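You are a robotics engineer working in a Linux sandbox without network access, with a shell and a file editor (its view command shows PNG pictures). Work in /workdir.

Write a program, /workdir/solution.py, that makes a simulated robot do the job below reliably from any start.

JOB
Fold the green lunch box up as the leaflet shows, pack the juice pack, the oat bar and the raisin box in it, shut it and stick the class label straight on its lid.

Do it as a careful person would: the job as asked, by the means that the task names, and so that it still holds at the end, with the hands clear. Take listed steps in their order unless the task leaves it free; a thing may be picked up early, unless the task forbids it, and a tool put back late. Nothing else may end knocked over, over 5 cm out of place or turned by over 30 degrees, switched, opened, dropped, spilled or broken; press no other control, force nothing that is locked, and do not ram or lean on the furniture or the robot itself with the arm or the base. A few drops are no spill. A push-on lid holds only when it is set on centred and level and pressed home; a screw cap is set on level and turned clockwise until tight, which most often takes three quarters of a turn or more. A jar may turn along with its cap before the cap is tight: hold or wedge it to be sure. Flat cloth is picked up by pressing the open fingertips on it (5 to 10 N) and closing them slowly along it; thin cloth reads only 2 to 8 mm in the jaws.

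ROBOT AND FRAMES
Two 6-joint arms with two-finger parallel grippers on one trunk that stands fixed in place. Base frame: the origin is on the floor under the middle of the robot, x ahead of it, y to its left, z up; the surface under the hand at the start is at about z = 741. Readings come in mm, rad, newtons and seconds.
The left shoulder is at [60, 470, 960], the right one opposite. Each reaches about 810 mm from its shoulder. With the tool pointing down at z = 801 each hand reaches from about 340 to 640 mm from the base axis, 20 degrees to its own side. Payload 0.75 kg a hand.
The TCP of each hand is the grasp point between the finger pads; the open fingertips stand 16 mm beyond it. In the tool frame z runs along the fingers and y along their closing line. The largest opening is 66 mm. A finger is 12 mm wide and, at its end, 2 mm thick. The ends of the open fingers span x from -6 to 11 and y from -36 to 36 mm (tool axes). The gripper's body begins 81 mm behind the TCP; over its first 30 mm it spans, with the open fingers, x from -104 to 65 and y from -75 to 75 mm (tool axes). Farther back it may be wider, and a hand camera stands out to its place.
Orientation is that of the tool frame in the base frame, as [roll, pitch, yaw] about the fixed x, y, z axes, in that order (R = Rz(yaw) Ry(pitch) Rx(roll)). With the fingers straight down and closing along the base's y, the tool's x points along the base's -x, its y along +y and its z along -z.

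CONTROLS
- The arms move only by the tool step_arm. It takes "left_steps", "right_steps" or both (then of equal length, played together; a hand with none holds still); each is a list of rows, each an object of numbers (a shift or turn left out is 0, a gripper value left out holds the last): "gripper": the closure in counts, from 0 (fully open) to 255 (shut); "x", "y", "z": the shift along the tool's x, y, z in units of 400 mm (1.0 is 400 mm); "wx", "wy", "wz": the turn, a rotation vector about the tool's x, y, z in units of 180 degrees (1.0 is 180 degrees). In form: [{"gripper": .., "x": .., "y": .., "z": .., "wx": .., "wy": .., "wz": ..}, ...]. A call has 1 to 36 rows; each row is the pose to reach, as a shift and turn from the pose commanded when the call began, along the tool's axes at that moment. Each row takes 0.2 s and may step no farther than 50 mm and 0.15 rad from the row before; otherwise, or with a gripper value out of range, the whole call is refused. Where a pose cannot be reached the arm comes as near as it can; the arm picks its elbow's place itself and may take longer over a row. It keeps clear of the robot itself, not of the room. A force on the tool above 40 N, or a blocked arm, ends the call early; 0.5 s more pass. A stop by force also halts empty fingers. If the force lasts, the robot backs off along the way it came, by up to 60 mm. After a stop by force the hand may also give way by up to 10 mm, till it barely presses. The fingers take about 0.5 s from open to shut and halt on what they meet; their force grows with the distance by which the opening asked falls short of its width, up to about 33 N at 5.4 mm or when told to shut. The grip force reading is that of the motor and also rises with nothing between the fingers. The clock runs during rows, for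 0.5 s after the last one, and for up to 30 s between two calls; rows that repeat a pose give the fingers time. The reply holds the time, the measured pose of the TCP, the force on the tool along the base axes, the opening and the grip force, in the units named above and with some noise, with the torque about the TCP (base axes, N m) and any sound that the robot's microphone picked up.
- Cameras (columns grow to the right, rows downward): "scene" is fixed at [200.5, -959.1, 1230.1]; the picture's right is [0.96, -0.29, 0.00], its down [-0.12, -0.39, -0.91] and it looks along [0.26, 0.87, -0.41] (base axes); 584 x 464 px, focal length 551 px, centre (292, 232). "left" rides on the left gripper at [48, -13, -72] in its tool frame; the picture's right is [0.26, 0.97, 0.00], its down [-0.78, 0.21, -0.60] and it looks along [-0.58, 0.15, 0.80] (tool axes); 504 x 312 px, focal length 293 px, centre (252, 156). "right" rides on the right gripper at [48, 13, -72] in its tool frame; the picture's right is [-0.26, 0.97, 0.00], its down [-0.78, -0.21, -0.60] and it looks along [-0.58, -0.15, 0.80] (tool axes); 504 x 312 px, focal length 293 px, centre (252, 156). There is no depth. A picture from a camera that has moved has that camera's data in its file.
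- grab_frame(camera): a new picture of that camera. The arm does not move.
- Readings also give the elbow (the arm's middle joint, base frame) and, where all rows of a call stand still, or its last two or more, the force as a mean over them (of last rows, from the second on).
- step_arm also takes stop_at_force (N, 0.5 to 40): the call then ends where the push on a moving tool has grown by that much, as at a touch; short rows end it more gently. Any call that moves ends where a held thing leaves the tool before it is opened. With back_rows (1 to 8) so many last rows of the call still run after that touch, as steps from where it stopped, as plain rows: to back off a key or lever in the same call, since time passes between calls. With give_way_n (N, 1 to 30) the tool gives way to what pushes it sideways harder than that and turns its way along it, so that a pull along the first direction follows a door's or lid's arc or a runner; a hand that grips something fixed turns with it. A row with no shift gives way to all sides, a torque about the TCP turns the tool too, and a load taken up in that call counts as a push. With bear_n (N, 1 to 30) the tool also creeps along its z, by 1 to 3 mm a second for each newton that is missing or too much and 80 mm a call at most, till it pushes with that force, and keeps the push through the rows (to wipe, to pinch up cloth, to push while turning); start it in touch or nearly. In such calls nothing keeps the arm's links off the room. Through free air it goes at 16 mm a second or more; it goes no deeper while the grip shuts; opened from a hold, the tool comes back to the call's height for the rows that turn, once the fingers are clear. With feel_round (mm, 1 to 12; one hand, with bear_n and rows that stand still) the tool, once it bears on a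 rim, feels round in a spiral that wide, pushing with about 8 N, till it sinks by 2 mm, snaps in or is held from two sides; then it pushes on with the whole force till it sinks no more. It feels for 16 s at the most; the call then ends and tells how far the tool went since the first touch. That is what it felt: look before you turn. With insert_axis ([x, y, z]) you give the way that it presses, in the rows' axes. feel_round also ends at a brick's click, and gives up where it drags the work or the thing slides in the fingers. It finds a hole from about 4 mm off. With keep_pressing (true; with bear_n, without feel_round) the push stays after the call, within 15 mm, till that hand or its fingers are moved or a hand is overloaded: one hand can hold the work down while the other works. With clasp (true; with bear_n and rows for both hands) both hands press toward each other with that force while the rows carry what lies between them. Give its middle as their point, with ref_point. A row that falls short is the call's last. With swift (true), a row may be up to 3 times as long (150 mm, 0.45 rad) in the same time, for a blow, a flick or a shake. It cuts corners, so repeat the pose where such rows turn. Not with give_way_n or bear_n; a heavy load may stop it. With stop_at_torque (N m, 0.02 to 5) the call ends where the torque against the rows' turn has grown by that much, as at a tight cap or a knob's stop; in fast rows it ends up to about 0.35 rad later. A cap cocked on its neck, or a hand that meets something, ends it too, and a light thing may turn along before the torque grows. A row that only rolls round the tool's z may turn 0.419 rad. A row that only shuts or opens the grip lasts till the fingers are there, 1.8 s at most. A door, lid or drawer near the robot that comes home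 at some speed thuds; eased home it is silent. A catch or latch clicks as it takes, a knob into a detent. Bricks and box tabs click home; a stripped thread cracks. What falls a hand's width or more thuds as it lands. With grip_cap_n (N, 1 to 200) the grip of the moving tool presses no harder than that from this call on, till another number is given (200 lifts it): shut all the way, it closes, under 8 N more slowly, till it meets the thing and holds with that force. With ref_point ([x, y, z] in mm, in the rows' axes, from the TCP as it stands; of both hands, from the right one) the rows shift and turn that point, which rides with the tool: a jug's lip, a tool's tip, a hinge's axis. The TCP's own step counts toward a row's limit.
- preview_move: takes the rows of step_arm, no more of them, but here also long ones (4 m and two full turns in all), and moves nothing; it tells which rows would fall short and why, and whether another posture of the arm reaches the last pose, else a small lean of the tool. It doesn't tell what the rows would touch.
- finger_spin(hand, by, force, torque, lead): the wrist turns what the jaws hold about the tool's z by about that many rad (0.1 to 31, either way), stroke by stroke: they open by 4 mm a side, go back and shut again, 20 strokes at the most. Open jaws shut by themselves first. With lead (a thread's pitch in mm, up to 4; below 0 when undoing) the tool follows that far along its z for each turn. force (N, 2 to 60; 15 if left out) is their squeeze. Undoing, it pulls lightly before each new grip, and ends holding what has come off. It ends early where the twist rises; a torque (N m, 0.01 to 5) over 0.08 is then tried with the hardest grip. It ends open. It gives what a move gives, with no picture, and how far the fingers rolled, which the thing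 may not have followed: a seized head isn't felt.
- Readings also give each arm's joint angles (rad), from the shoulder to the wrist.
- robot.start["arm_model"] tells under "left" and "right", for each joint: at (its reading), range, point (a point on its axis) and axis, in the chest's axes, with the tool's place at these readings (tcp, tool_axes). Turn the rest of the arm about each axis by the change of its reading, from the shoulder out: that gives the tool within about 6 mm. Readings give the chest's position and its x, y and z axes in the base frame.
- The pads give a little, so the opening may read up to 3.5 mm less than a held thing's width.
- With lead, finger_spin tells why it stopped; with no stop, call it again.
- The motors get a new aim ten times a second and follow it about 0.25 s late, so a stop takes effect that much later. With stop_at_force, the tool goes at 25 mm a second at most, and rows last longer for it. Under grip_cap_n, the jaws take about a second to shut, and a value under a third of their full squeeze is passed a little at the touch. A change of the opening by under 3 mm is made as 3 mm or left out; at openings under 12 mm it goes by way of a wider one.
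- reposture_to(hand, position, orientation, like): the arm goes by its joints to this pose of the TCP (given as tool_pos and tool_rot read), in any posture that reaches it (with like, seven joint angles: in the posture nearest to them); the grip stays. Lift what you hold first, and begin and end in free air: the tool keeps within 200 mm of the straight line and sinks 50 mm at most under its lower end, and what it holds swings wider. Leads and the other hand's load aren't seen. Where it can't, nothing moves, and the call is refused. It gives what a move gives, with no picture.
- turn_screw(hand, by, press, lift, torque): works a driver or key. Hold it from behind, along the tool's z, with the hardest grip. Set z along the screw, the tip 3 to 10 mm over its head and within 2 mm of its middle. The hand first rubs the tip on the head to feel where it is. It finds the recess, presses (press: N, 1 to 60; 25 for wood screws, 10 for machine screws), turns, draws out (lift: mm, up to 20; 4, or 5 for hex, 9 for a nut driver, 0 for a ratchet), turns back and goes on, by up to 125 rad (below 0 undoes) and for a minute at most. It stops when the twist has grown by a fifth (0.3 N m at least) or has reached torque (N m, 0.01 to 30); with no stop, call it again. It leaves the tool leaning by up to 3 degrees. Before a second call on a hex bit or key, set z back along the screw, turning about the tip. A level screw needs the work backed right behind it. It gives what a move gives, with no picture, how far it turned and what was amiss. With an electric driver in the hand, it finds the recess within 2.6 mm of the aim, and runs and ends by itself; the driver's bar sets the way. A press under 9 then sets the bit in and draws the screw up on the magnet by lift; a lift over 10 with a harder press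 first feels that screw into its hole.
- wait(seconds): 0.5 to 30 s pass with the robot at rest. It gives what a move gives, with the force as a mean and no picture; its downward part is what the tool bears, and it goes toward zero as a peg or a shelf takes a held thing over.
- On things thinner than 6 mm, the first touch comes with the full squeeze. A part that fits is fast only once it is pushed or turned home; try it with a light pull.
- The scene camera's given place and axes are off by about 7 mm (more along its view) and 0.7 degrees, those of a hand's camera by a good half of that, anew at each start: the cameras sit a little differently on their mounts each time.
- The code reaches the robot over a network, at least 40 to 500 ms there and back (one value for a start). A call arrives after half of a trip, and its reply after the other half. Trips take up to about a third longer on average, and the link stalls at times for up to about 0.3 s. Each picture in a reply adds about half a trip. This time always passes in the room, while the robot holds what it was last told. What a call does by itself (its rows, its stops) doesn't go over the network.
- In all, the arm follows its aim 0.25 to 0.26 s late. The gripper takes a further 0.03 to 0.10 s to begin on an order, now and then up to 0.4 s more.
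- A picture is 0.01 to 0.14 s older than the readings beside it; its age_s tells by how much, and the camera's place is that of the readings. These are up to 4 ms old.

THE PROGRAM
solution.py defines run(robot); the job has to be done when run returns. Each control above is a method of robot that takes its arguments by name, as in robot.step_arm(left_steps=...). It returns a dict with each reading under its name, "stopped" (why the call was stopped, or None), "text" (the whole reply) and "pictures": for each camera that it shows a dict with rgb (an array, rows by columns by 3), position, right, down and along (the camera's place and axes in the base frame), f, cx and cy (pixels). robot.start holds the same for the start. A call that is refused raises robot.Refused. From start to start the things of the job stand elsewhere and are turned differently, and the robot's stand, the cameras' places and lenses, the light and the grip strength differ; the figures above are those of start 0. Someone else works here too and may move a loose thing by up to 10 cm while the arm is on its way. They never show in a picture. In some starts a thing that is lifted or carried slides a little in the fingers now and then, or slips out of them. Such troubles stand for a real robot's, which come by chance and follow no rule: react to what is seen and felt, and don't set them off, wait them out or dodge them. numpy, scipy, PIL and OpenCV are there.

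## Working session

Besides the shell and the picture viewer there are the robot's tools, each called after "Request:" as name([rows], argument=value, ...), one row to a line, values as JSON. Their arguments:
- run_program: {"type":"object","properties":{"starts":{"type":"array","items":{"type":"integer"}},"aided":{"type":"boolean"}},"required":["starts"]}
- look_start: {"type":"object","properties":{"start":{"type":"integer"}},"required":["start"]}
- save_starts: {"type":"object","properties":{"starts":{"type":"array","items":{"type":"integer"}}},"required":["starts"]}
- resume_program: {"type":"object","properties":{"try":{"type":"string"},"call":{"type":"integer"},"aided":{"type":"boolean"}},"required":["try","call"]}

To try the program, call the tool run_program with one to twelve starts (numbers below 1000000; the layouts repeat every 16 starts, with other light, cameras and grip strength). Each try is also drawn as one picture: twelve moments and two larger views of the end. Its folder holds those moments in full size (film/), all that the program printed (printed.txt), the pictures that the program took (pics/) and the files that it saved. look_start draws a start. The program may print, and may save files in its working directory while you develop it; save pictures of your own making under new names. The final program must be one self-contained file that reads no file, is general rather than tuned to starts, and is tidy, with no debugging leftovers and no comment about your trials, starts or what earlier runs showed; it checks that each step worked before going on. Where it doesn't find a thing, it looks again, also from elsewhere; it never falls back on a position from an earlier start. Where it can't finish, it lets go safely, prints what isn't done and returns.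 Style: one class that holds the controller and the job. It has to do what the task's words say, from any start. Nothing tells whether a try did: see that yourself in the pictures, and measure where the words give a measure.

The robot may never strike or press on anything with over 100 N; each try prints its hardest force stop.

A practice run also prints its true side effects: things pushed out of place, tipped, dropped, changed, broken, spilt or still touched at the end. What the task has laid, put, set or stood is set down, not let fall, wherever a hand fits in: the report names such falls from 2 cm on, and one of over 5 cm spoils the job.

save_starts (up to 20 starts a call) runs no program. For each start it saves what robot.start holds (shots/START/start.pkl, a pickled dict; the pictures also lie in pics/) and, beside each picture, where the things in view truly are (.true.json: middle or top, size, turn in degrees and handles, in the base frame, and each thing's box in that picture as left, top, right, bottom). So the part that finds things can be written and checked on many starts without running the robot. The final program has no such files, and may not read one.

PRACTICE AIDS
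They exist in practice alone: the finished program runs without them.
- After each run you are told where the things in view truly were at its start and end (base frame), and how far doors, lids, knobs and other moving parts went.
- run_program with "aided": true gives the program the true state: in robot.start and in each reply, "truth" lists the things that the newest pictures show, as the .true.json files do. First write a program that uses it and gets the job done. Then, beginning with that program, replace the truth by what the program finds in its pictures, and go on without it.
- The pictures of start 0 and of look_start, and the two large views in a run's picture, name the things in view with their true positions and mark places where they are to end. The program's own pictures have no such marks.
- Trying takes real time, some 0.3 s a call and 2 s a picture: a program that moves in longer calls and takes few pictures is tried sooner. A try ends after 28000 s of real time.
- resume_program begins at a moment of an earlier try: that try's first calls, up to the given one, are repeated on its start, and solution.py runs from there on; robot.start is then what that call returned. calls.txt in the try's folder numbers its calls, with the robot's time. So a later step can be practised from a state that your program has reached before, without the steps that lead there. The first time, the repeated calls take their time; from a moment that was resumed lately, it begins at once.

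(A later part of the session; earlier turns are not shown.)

```bash
cd /workdir/dev; cat > _e.py <<'E'
from ed import *
rep('''        angle = max(spread(0, most, 3), key=lambda''','''        least = -18 * (self.angle(self.panels[name].parent) > 45)
        angle = max(spread(least, most, 3), key=lambda''')
put('30','''
    def explains(self, views, state, share, name='floor'):
        """Whether that share of the rims shows where a guess has them: those of a panel and of all that it carries."""
        expected, found = sum(self.agreement(view, state, self.carried_by(name)) for view in views)
        self.quality = (expected, found)
        return found > max(share * expected, 15 if name == 'floor' else 6)
''')
rep('''            if (attempt > 1 or sum(self.agreement(view, self.state, self.panels)[0] for view in some) > 100) and self.observe(some, doubts):
                return
''','''            if (attempt > 1 or sum(self.agreement(view, self.state, self.panels)[0] for view in some) > 100) and self.observe(some, doubts):
                if attempt > 1 or all(self.explains(some, self.state, 0.5, name) for name in doubts or ()):
                    return
''')
put('60','''
    def bending(self, name, plan, variants, moving=None, push=0.0, early=False, **more):
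        """The stroke that takes a panel so far over that it springs back to where it is wanted. The table flattens a wall's ears."""
        def act(legs, peak, **_):
            made = self.lead(legs, push, early)
            if made and peak > 120:
                self.state = self.bent(dict.fromkeys(self.ears_of(name), 0))
                self.doubt(self.ears_of(name))
            self.expect({name: self.spring_back(peak) if made else self.angle(name)})
        return Stroke(f'fold the {name}', plan, act, variants, moving or self.carried_by(name), **more)

    def ears_of(self, wall):
        """The ears of a wall, the more bent one first."""
        return sorted((name for name in self.panels if name.endswith(f'{wall} ear')), key=self.angle, reverse=True)

    def raising_front(self):
        def plan(peak, start, x, lean, flip):
            ways = self.there_and_back(lambda angle, height: shift(height * Z) @ self.pose_of('front', {'front': angle}),
                                       self.over_the_ear(self.ears_of('front')[0], max(self.angle('front'), start), peak), [(88, 0)])
            return self.grip_legs('front', (x, -112.7), lean - 90, flip, *ways)

        return self.bending('front', plan, choices(peak=(147, 140), start=(38, 62), x=(35, -35), lean=(0, 25, -25), flip=(1, -1)), push=20,
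                            swept=self.sweep(self.carried_by('front'), [{'front': angle} for angle in range(40, 140, 15)]))

    def over_the_ear(self, ear, start, peak):
        """A wall's angles and heights: an ear that is bent inward props it up till it leans far enough to flatten the ear."""
        return [(start, 0)] + [(95, 0), (128, 31 * sin(max(self.angle(ear), 0)))] * (peak > 128) + [(peak, 0)]

    def raising_by(self, ear, peaks):
        """The crease of a long wall is too stiff to be pinched up, so the wall is led by an ear."""
        wall = self.panels[ear].parent
        x, y = self.panels[ear].out[0], self.panels[wall].out[1]
        other, = set(self.ears_of(wall)) - {ear}

        def pose(start, angle, height):
            bends = max(self.angle(ear), 64 - 1.2 * start), 5, -12
            return shift(height * Z) @ self.pose_of(ear, {wall: angle, ear: np.interp(angle, (start, 90, 145), bends)})

        def plan(peak, lean, flip):
            start = max(self.angle(wall) + 3, 18)
            ways = self.there_and_back(partial(pose, start), self.over_the_ear(other, start, peak), [(self.spring_back(peak), 0)])
            edge = np.interp(lean, (42, 85), (133, 146)) * x, np.interp(lean, (42, 85), (102, 86)) * y
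            return self.grip_legs(ear, edge, y * (90 - x * lean), flip, *ways, depth=22)

        leans, push = ((35, 42), 18) if peaks[0] > 90 else ((35, 60, 85), 4)
        return self.bending(wall, plan, choices(peak=peaks, lean=leans, flip=(1, -1)), push=push,
                            swept=self.sweep(self.carried_by(wall), [{wall: angle} for angle in range(8, peaks[0] - 5, 6)]))

    def tray_strokes(self):
        """The strokes that can come next in folding the tray."""
        if self.angle('back') < 40:
            return self.long_wall_strokes()
        strokes = []
        for side in SIDES:
            ears = [name for name in (f'{side} front ear', f'{side} back ear') if self.angle(name) < 52]
            if ears:
                strokes += map(self.turning_ear, ears)
            elif self.angle(f'{side} outer') < 33:
                strokes.append(self.heeling(side) if self.angle(f'{side} outer') < 15 else self.creasing(side))
        return strokes or [self.rolling(side) for side in SIDES if side not in self.done]

    def long_wall_strokes(self):
        """The front wall is at first raised only so far that the box can be slid and turned by it."""
        wall = 'front' if self.angle('front') < 72 else 'back'
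        ears = self.ears_of(wall)
        if 19 < self.angle('front') < 72:
            return [self.raising_front() if self.angle(ears[0]) < 40 else self.raising_by(ears[0], (145, 142))]
        leading = {ear: self.raising_by(ear, (65,) if wall == 'front' else (145, 142)) for ear in ears}
        lifted = [ear for ear in ears if self.angle(ear) + self.angle(wall) > 25]
        flat = [ear for ear in ears if ear not in lifted and (wall == 'front' or self.angle(ear) > self.angle(ears[0]) - 6)]
        return [leading[ear] for ear in lifted] + [self.pinching(ear) for ear in sorted(flat, key=lambda ear: not self.choose(leading[ear]))]
''')
E
python3 _e.py; python3 -c "
exec(open('core.py').read()); j=Replay('118_start8').at('s508'); print(len(j.carried_by('floor')),len(j.panels))"; python3 build.py 118_start8 s508 <<'E'
def test(j):
    r=j.route
    def route(h,g,o):
        qs=r(h,g,o)
        if j.load:
            for q in qs[::4]: P=j.forward(h,q); print(q.round(1),P[:3,3].round(),round(np.degrees(np.arccos(-P[2,2]))))
        return qs
    j.route=route; j.verbose=1
    name='juice pack'; ways = itertools.product(HANDS, (19, 15, 24))
    j.carry([(j.taking(name, *way), partial(j.laying, name, *way)) for way in ways])
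E
```

```text
0 17
resume 118_start8 508
```

Request:
resume_program(try="118_start8", call=508, aided=true)

```text
start 8: the program ran to its end; ended at 1134 s after 10 calls; force stops 1, the hardest at 40 N; side effects: lunch juice is still touched; picture: runs/120_start8/film.png
truly, at the start (base frame, mm): green lunch box middle [309.0, 389.0, 743.0], turned -36.0 degrees; juice pack middle [539.0, 123.0, 756.0], turned -56.0 degrees; green lunch box inside top [312.0, 392.0, 744.0], turned -36.0 degrees; oat bar middle [674.0, 371.0, 750.0], turned -138.0 degrees; raisin box middle [554.0, 323.0, 750.0], turned 130.0 degrees; class label middle [126.0, 695.0, 816.0], turned -65.0 degrees; green lunch box right front ear middle [357.0, 253.0, 743.0], turned to -0.0 degrees (shut 90.0, open 0.0); green lunch box back wall middle [358.0, 456.0, 743.0], turned to -0.0 degrees (shut 90.0, open 0.0); green lunch box left back ear middle [262.0, 525.0, 743.0], turned to 0.0 degrees (shut 90.0, open 0.0); green lunch box front wall middle [260.0, 322.0, 743.0], turned to 0.0 degrees (shut 90.0, open 0.0); green lunch box left outer wall middle [206.0, 464.0, 743.0], turned to -0.0 degrees (shut 90.0, open 0.0); green lunch box lid middle [407.0, 522.0, 743.0], turned to -0.0 degrees (shut 90.0, open 0.0); green lunch box right back ear middle [453.0, 385.0, 743.0], turned to 0.0 degrees (shut 90.0, open 0.0); green lunch box right outer wall middle [412.0, 314.0, 743.0], turned to -0.0 degrees (shut 90.0, open 0.0); green lunch box left wall top middle [180.0, 484.0, 743.0], turned to 0.0 degrees (shut 90.0, open 0.0); green lunch box left front ear middle [165.0, 393.0, 743.0], turned to -0.0 degrees (shut 90.0, open 0.0)
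truly, at the end (base frame, mm): green lunch box middle [367.0, 361.0, 743.0], turned 116.0 degrees; juice pack middle [355.0, 400.0, 846.0], turned 123.0 degrees; green lunch box inside top [363.0, 360.0, 744.0], turned 116.0 degrees; oat bar middle [678.0, 373.0, 750.0], turned -144.0 degrees; raisin box middle [609.0, 401.0, 750.0], turned 97.0 degrees; class label middle [126.0, 695.0, 816.0], turned -65.0 degrees; green lunch box lid middle [317.0, 337.0, 853.0], turned to -0.1 degrees (shut 90.0, open 0.0); green lunch box right wall top middle [325.0, 447.0, 801.0], turned to 83.5 degrees (shut 90.0, open 0.0); green lunch box right lid wing middle [269.0, 433.0, 854.0], turned to -1.3 degrees (shut 90.0, open 0.0); green lunch box right inner wall middle [326.0, 443.0, 773.0], turned to 95.8 degrees (shut 90.0, open 0.0); green lunch box front wall middle [416.0, 385.0, 771.0], turned to 89.2 degrees (shut 90.0, open 0.0); green lunch box tuck flap middle [316.0, 336.0, 931.0], turned to 0.1 degrees (shut 90.0, open 0.0); green lunch box right outer wall middle [323.0, 450.0, 772.0], turned to 89.5 degrees (shut 90.0, open 0.0); green lunch box right front ear middle [352.0, 460.0, 771.0], turned to 89.5 degrees (shut 90.0, open 0.0); green lunch box right back ear middle [297.0, 433.0, 771.0], turned to 89.5 degrees (shut 90.0, open 0.0); green lunch box back wall middle [318.0, 337.0, 772.0], turned to 89.2 degrees (shut 90.0, open 0.0)
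truly, parts that move: green lunch box right front ear turns from 90 (shut) to 0 (open) degrees: -0 at the start, -33.5 to 142.8 on the way, 89.5 at the end; green lunch box back wall turns from 90 (shut) to 0 (open) degrees: -0 at the start, -0 to 139.7 on the way, 89.2 at the end; green lunch box left back ear turns from 90 (shut) to 0 (open) degrees: 0 at the start, -1.2 to 130.1 on the way, 89.5 at the end; green lunch box front wall turns from 90 (shut) to 0 (open) degrees: 0 at the start, 0 to 149.6 on the way, 89.2 at the end; green lunch box left outer wall turns from 90 (shut) to 0 (open) degrees: -0 at the start, -0 to 92.1 on the way, 89.5 at the end; green lunch box lid turns from 90 (shut) to 0 (open) degrees: -0 at the start, -0.4 to 0.7 on the way, -0.1 at the end; green lunch box right back ear turns from 90 (shut) to 0 (open) degrees: 0 at the start, -7.2 to 131.5 on the way, 89.5 at the end; green lunch box right outer wall turns from 90 (shut) to 0 (open) degrees: -0 at the start, -0 to 92 on the way, 89.5 at the end
```

```bash
cd /workdir/dev; ./o.sh xxx
```

```text
# 120_start8
DO 508 t1109 take juice pack l -12 0 @371 359 116 r330/136
  mv 511 err [ 1.5 -1.3  0.3] F [16.  7.  4.] w 66/66.0 0 p0
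  mv 512 err [-0.2 -2.8  1.1] F [9. 4. 3.] w 0/47.6 6 p0
  mv 513 err [ 1.4 -1.3  1.5] F [-4. -2. -6.] w 0/47.2 5 p0
  mv 514 err [ 0.9 -1.2  0.6] F [-15.  -8.  -5.] w 0/47.2 6 p0
[-0.7  1.   0.6 -2.8 -1.3 -1.1] [585. 118. 842.] 21
[-0.7  0.9  0.7 -2.7 -1.1 -1.1] [626. 134. 926.] 34
[-0.6  0.8  0.8 -2.4 -0.9 -1. ] [678. 168. 975.] 52
[-0.6  0.7  1.  -2.1 -0.6 -1. ] [ 706.  183. 1023.] 67
[-0.5  0.7  1.1 -1.8 -0.3 -0.9] [ 711.  182. 1055.] 75
[-0.5  0.6  1.2 -1.5 -0.1 -0.9] [ 693.  174. 1061.] 76
[-0.4  0.5  1.4 -1.2  0.2 -0.9] [ 656.  173. 1039.] 69
[-0.4  0.4  1.5 -0.9  0.5 -0.8] [602. 192. 997.] 56
[-0.3  0.3  1.6 -0.6  0.8 -0.8] [534. 237. 950.] 38
[-0.2  0.2  1.8 -0.4  1.  -0.7] [458. 308. 915.] 18
[-0.2  0.2  1.9 -0.1  1.3 -0.7] [378. 395. 906.] 13
test:2261 carry:1783 perform:2192 perform:979 perform:2192 perform:982 sees:1882 observe:2151 observe:805 explains:823 <genexpr>:823 agreement:756 edges:654 ValueError('not enough values to unpack (ex
== MARK end 518 t 1132.1 cpu 2
```

```bash
cd /workdir/dev; cat > _e.py <<'E'
from ed import *
put('30','''
    def explains(self, views, state, share, crease=None):
        """Whether that share of the rims shows where a guess has them: all rims, or those that a crease moves."""
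        expected, found = sum(self.agreement(view, state, self.carried_by(crease) if crease else self.panels) for view in views)
        self.quality = (expected, found)
        return found > max(share * expected, 6 if crease else 15)
''')
put('40','''
    def ways_for(self, stroke):
        """The hands and wrist bends that may make a stroke. The wrist must not flip over with food in the fingers."""
        hands = [hand for hand in stroke.hands if hand in self.workers or len(stroke.hands) == 1]
        return hands, (1,) if set(stroke.touching) & set(FOOD) else (1, -1)
''')
drop('hands_for')
rep("itertools.product(self.hands_for(stroke), (1, -1))","itertools.product(*self.ways_for(stroke))")
rep('''        for variant, hand in itertools.product(stroke.variants, self.hands_for(stroke)):''','''        hands, bends = self.ways_for(stroke)
        for variant, hand in itertools.product(stroke.variants, hands):''')
rep('''            for bend in (1, -1):
                first''','''            for bend in bends:
                first''')
rep("dwell=12, grip_cap_n=GENTLE_GRIP)","dwell=12, grip_cap_n=JUICE_GRIP if name == 'juice pack' else GENTLE_GRIP)")
rep("GENTLE_GRIP, FULL_GRIP = 5.5, 200","GENTLE_GRIP, JUICE_GRIP, FULL_GRIP = 5.5, 7.9, 200")
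E
python3 _e.py; sed -i 's/j.hands_for(st)/j.ways_for(st)[0]/' core.py; grep -n hands_for src/*; cat src/90_label.py; grep -A12 "take label" ../runs/118_start2/out.txt | cut -c1-150 | head -16; grep -B6 -A4 "obs91" ../runs/118_start15/out.txt | cut -c1-130
```

```text
    # ---- Labelling ----

    @staticmethod
    def hold_on_label(skew, flip, bend=0.0):
        """Where the fingertips hold the label, in its own frame: by the end that overhangs the feeder, which they bend up."""
        return shift(vec(-15 * sin(skew), -28, 0)) @ turn(-X, bend) @ frame(ORIGIN, vec(sin(skew), cos(skew), 0), flip * Z)

    def peeling(self, hand, skew, flip):
        def plan(bend):
            def at(back, up, opening):
                way = vec(-back * sin(skew), -back * cos(skew), up)
                return self.at_tip(self.things['feeder'].pose @ shift(way) @ self.hold_on_label(skew, flip, bend), opening, -flip)

            under = 9 + 10 * sin(bend)
            wide = (under + 13) / cos(bend)
            above = self.things['feeder'].pose @ frame(ORIGIN, vec(sin(skew), cos(skew), -1.5), flip * Z) @ shift(vec(30, 0, -100))
            return dict(enter=[(above, OPEN), at(30, 15, wide), at(26, -under, wide)], under=[at(0, -under, wide)], grip=[at(0, 0, 0)],
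                        leave=[at(0, 8, 0), at(4, 30, 0), at(4, 30 + 70 * sin(bend), 0)])

        def act(legs, **_):
            self.move(legs['enter'], stride=12)
            self.settle(legs['enter'][-1], 2)
            self.move(legs['under'] + legs['grip'], stride=6, dwell=3)
            self.load = Load('label', block(vec(60, 80, 8)), shift(TIP) @ inv(self.hold_on_label(skew, flip)), lambda: self.sticking(hand, skew, flip))
            self.insist(legs['leave'], stride=6)

        return Stroke('take the label', plan, act, choices(bend=(18, 28, 38, 50)), touching=['feeder'], hands=[hand], subject='feeder')

    def label_place(self, end):
        """Where the label goes, clear of the print on the lid."""
        return self.footing() @ shift(vec(13, 0, LID_TOP)) @ turn(Z, end)

    def sticking(self, hand, skew, flip):
        """The label's free end meets the lid first. Then the upper finger pins it while the lower one draws away from its glue."""
        def plan(end, bend):
            def at(back, up, opening, bend):
                pose, _ = self.at_tip(shift(vec(0, -back, up)) @ self.hold_on_label(skew, flip, bend), opening, -flip)
                lowest = self.cloud(self.finger_bodies(pose, opening))[:, 2].min()
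                return self.label_place(end) @ shift(-min(lowest, 0) * Z) @ pose, opening

            drop = 68 * sin(bend)
            return dict(enter=[at(-10, drop + height, 0, bend) for height in (50, 15)],
                        lay=[at(-10, drop, 0, bend), at(-7, 16, 0, 42), at(-6, 9, 0, 60), at(-7, 9, 0, 75)],
                        rise=[at(-7, 8, 12, 82), at(-5, 2, 24, 90)],
                        peel=[at(back, 0, 27 + back, 92) for back in (-3, 18)],
                        leave=[at(18, height, 45, 92) for height in (15, 70)])

        def act(legs, **_):
            self.move(legs['enter'], stride=12)
            self.insist(legs['lay'] + legs['rise'], stride=5, dwell=1)
            self.load = None
            self.insist(legs['peel'], stride=4, dwell=2, push=8)
            self.insist(legs['leave'], stride=10)
            self.check_label()

        return Stroke('stick the label on', plan, act, choices(bend=(28, 38), end=(0, 180)), hands=[hand])

    def smoothing(self):
        """Dabs the label down all over with both fingertips."""
        def plan(end, pitch):
            def at(y, height, opening):
                return self.at_tip(self.label_place(end) @ frame(vec(0, y, height), vec(0, sin(pitch), -cos(pitch)), X), opening)

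            return dict(enter=[at(0, 70, 20)], dab=[at(y, height, opening) for y, opening in ((0, 20), (28, 40), (0, 40), (-28, 40)) for height in (20, 0, 20)],
                        leave=[at(0, 70, 40)])

        def act(legs, **_):
            self.move(legs['enter'])
            for above, on in zip(legs['dab'][::3], legs['dab'][1::3]):
                self.move([above, on], stride=12)
                self.move([on], push=10, dwell=4)
                self.move([above], stride=12)
            self.move(legs['leave'])
            self.done.add('pressing')

        return Stroke('press the label down', plan, act, choices(pitch=(0, 25, 45), end=(0, 180)))

    def label(self):
        if self.tries['stick the label on'] and self.check_label():
            return
        self.seek('feeder')
        ways = itertools.product(HANDS, (0, 25, -25, 45, -45, 60, -60), (1, -1))
        if not self.carry([(self.peeling(*way), partial(self.sticking, *way)) for way in ways]):
            raise Setback('the label is out of reach')

    def check_label(self):
        """Looks whether the label is on the lid, and how straight."""
        likeness, pose = self.glimpse(self.look(apply(self.footing(), LID_TOP * Z), Z, 240), 'label', self.state[:3], 70)
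        if likeness > 0.55:
            self.done.add('label')
            print(f'The label lies on the lid, {abs(wrap(bearing(pose[:, 0]) - self.state[YAW], 90)):.0f} degrees from straight.')
        return 'label' in self.done

DO 635 t1274 take label l 50 @366 396 92 r315/106
  ! 640 stopped in row 12 (left hand): the force on the tool passed its limit at 40 N (the readings are from after the
Setback in sticking the label on: stopped in row 12 (left hand): the force on the tool passed its limit at 40 N (the readings are from after the stop)
obs74 648 sll ok 182/198 mv 1 0  | d[3.8 5.5 1.6] 0.0 t0 ba=91 lid=90 rt=83 ri=96 rw=89
DO 652 t1306 take label l 38 @366 395 92 r315/106
obs75 663 sl ok 82/87 mv 0 -0  | lid=90 rt=83 ri=96
DO 659 t1328 stick label on l 38 0 @366 395 92 r314/106
The label lies on the lid, 0 degrees from straight.
  items jui [54.  4. 20.] -11 t0; rai [-57.  15.  14.] -9 t0; oat [-8.  7. 13.] -0 t0; cla [12. -4. 60.] -0 t3;
obs76 679 sl ok 83/92 mv 0 -0  | ba=91 lid=92 fl=88 lw=89 rt=83 ri=96 rw=89
DO 676 t1357 press label down l 0 0 @365 395 92 r314/106
  items jui [54.  5. 20.] -11 t0; rai [-57.  15.  14.] -9 t0; oat [-8.  7. 13.] -0 t0; cla [12. -3. 60.] -0 t3;
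== MARK end 694 t 1381.2 cpu 147
  = 762 t1770 w65.9 p0 box 2 2 -1 0
obs88 770 sr ok 68/74 mv 0 0  | d[1.6 2.3 1.6] -0.9 t0 ba=91 lid=90 lt=84 li=95 lw=89 rt=84 ri=96 rw=89
DO 766 t1791 drag box r 0 90 @392 -442 179 r333/174
obs89 798 srr ok 208/226 mv 23 30  | d[-0.8  4.7  1.5] -0.5 t0 ba=91 fl=88 lt=84 li=95 lw=89 rt=84 ri=96 rw=89
obs90 803 sl ok 118/130 mv 0 -0  | d[-0.9  4.5  1.5] -0.4 t0 ba=91 fl=88 lt=84 li=95 rt=84
DO 799 t1843 drag box l 28 135 @436 -64 -152 r653/-97
obs91 817 sl FAIL 31/94 mv 0 0  | d[35.  58.1  1.5] -50.5 t0 ba=91 fl=88 lt=84 li=95 rt=84 ri=96
obs92 820 sll ok 97/103 mv 64 -50  | d[-1.4  3.2  1.5] -0.6 t0 ba=91 fl=88 lt=84 li=95 rt=84 ri=96 rw=89
DO 821 t1878 take label l 28 @453 52 159 r574/-155
obs93 832 sl ok 44/47 mv 0 0  | d[-1.7  3.2  1.4] -0.7 t0 ba=91 fl=88 lt=84 li=95 rt=84 ri=96
DO 828 t1905 stick label on l 28 0 @453 52 159 r574/-154
```

```bash
cd /workdir/dev && python3 build.py < std.py && wc -l src/* && cat std.py && cat mall.sh && cat sum.sh
```

```text
   257 src/00_head.py
   193 src/10_arm.py
   118 src/20_world.py
   275 src/30_sight.py
   288 src/40_plan.py
   196 src/50_survey.py
   388 src/60_fold.py
   183 src/70_pack.py
    71 src/80_shut.py
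    93 src/90_label.py
    48 src/95_job.py
  2110 total
def test(j): j.watch=('lock','shut'); j.run()
#!/bin/bash
# all stands on the mock; strokes/slides/asides
cd /workdir; cp solution.py /tmp/sol_mock.py; export SOL=/tmp/sol_mock.py; A=${@:-$(seq 0 15) 18 34 21 22 23 40 26 42 27 44 45 30 46 31}
printf '%s\n' $A | xargs -P1 -I{} sh -c 'OMP_NUM_THREADS=1 OPENBLAS_NUM_THREADS=1 python dev/mock.py {} > /tmp/mo_{}.txt 2>&1'
for i in $A; do f=/tmp/mo_$i.txt; echo -n "$i:$(grep -c ^DO $f)/$(grep -Ec 'slide box|drag box' $f)/$(grep -c 'DO.*aside' $f)$(grep -Eo '[A-Za-z]*(Setback|Error)\(.*' $f | tail -1) "; done; echo
#!/bin/bash
# one-paragraph digest of each run of the latest (or given) batch
n=${1:-$(ls /workdir/runs | sort | tail -1 | cut -d_ -f1)}
for d in /workdir/runs/${n}_*; do echo "# $(basename $d): $(grep ^DO $d/out.txt | sed -E 's/^DO [0-9]+ t[0-9]+ //; s/ [lr] .*//; s/feel table/f/; s/(fold|lift|lock|pack|take|set) ([a-z])[a-z]* ?([a-z])?[a-z]* ?([a-z])?[a-z]*/\1-\2\3\4/; s/fold-//; s/ .*//' | tr '\n' ' ')"; grep -E "Setback|Error|FAIL|force on the tool|thud|crack|leant|The label|^find" $d/out.txt | grep -v "FAIL 0/[0-9] " | cut -c1-${W:-110} | head -${N:-8}; grep "Not done" $d/out.txt | head -1; done
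```

```bash
cd /workdir/dev && timeout 560 ./mall.sh 8 10 11 13 2 5 26
```

```text
8:8/1/3 10:44/8/3 11:48/8/3 13:45/7/3 2:36/6/1 5:34/6/0 26:13/1/3 
```

```bash
cd /workdir/dev && tail -30 /tmp/mo_8.txt | cut -c1-200; echo; tail -20 /tmp/mo_26.txt | cut -c1-200; for i in 10 11 13 2 5; do tail -2 /tmp/mo_$i.txt | cut -c1-200; done
```

```text
START 8 cpu 28 pics 49
DO 36 t51 drag box l 0 90 @309 389 -36 r262/-18
DO 48 t60 lift right front ear l 52 12 -1 @329 329 -36 r304/-8
  = 72 t75 w66.0 p0 box -51 37 0 0
DO 75 t87 take oat bar l 0 180 @329 329 -36 r304/-8
DO 81 t103 set oat bar aside l [295 793] @329 329 -36 r304/-8
DO 90 t119 take juice pack l 0 180 @329 329 -36 r304/-8
DO 96 t133 set juice pack aside l [318 658] @329 329 -36 r304/-8
DO 104 t144 take raisin box l 0 0 @329 329 -36 r304/-8
DO 110 t152 set raisin box aside l [510 104] @329 329 -36 r304/-8
Setback in folding the box: there is no room to fold the front
Setback in folding the box: there is no room to fold the front
Setback in folding the box: there is no room to fold the front
Setback in folding the box: there is no room to fold the front
Not done: folding the box
Not done: packing the juice pack
Not done: packing the raisin box
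Not done: packing the oat bar
Not done: shutting the lid
Not done: sticking the label on
Not done: pressing the label down
== MARK end 132 t 175.0 cpu 28


DO 127 t140 feel table r 20 120 @325 194 -68 r715/-136
DO 136 t150 take juice pack r 0 0 @325 194 -68 r715/-136
DO 142 t160 set juice pack aside r [ 459 -449] @325 194 -68 r715/-136
DO 149 t172 take raisin box r 0 180 @325 194 -68 r715/-136
DO 155 t183 set raisin box aside r [ 573 -388] @325 194 -68 r715/-136
DO 162 t204 take oat bar l -12 0 @325 194 -68 r383/-22
DO 169 t217 set oat bar aside l [617 411] @325 194 -68 r383/-22
Setback in folding the box: there is no room to fold the front
Setback in folding the box: there is no room to fold the front
Setback in folding the box: there is no room to fold the front
Setback in folding the box: there is no room to fold the front
Not done: folding the box
Not done: packing the juice pack
Not done: packing the raisin box
Not done: packing the oat bar
Not done: shutting the lid
Not done: sticking the label on
Not done: pressing the label down
== MARK end 194 t 245.0 cpu 133

== MARK end 718 t 766.2 cpu 94

== MARK end 823 t 906.0 cpu 76

== MARK end 786 t 854.0 cpu 74

== MARK end 653 t 685.4 cpu 43

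== MARK end 633 t 681.0 cpu 41
```

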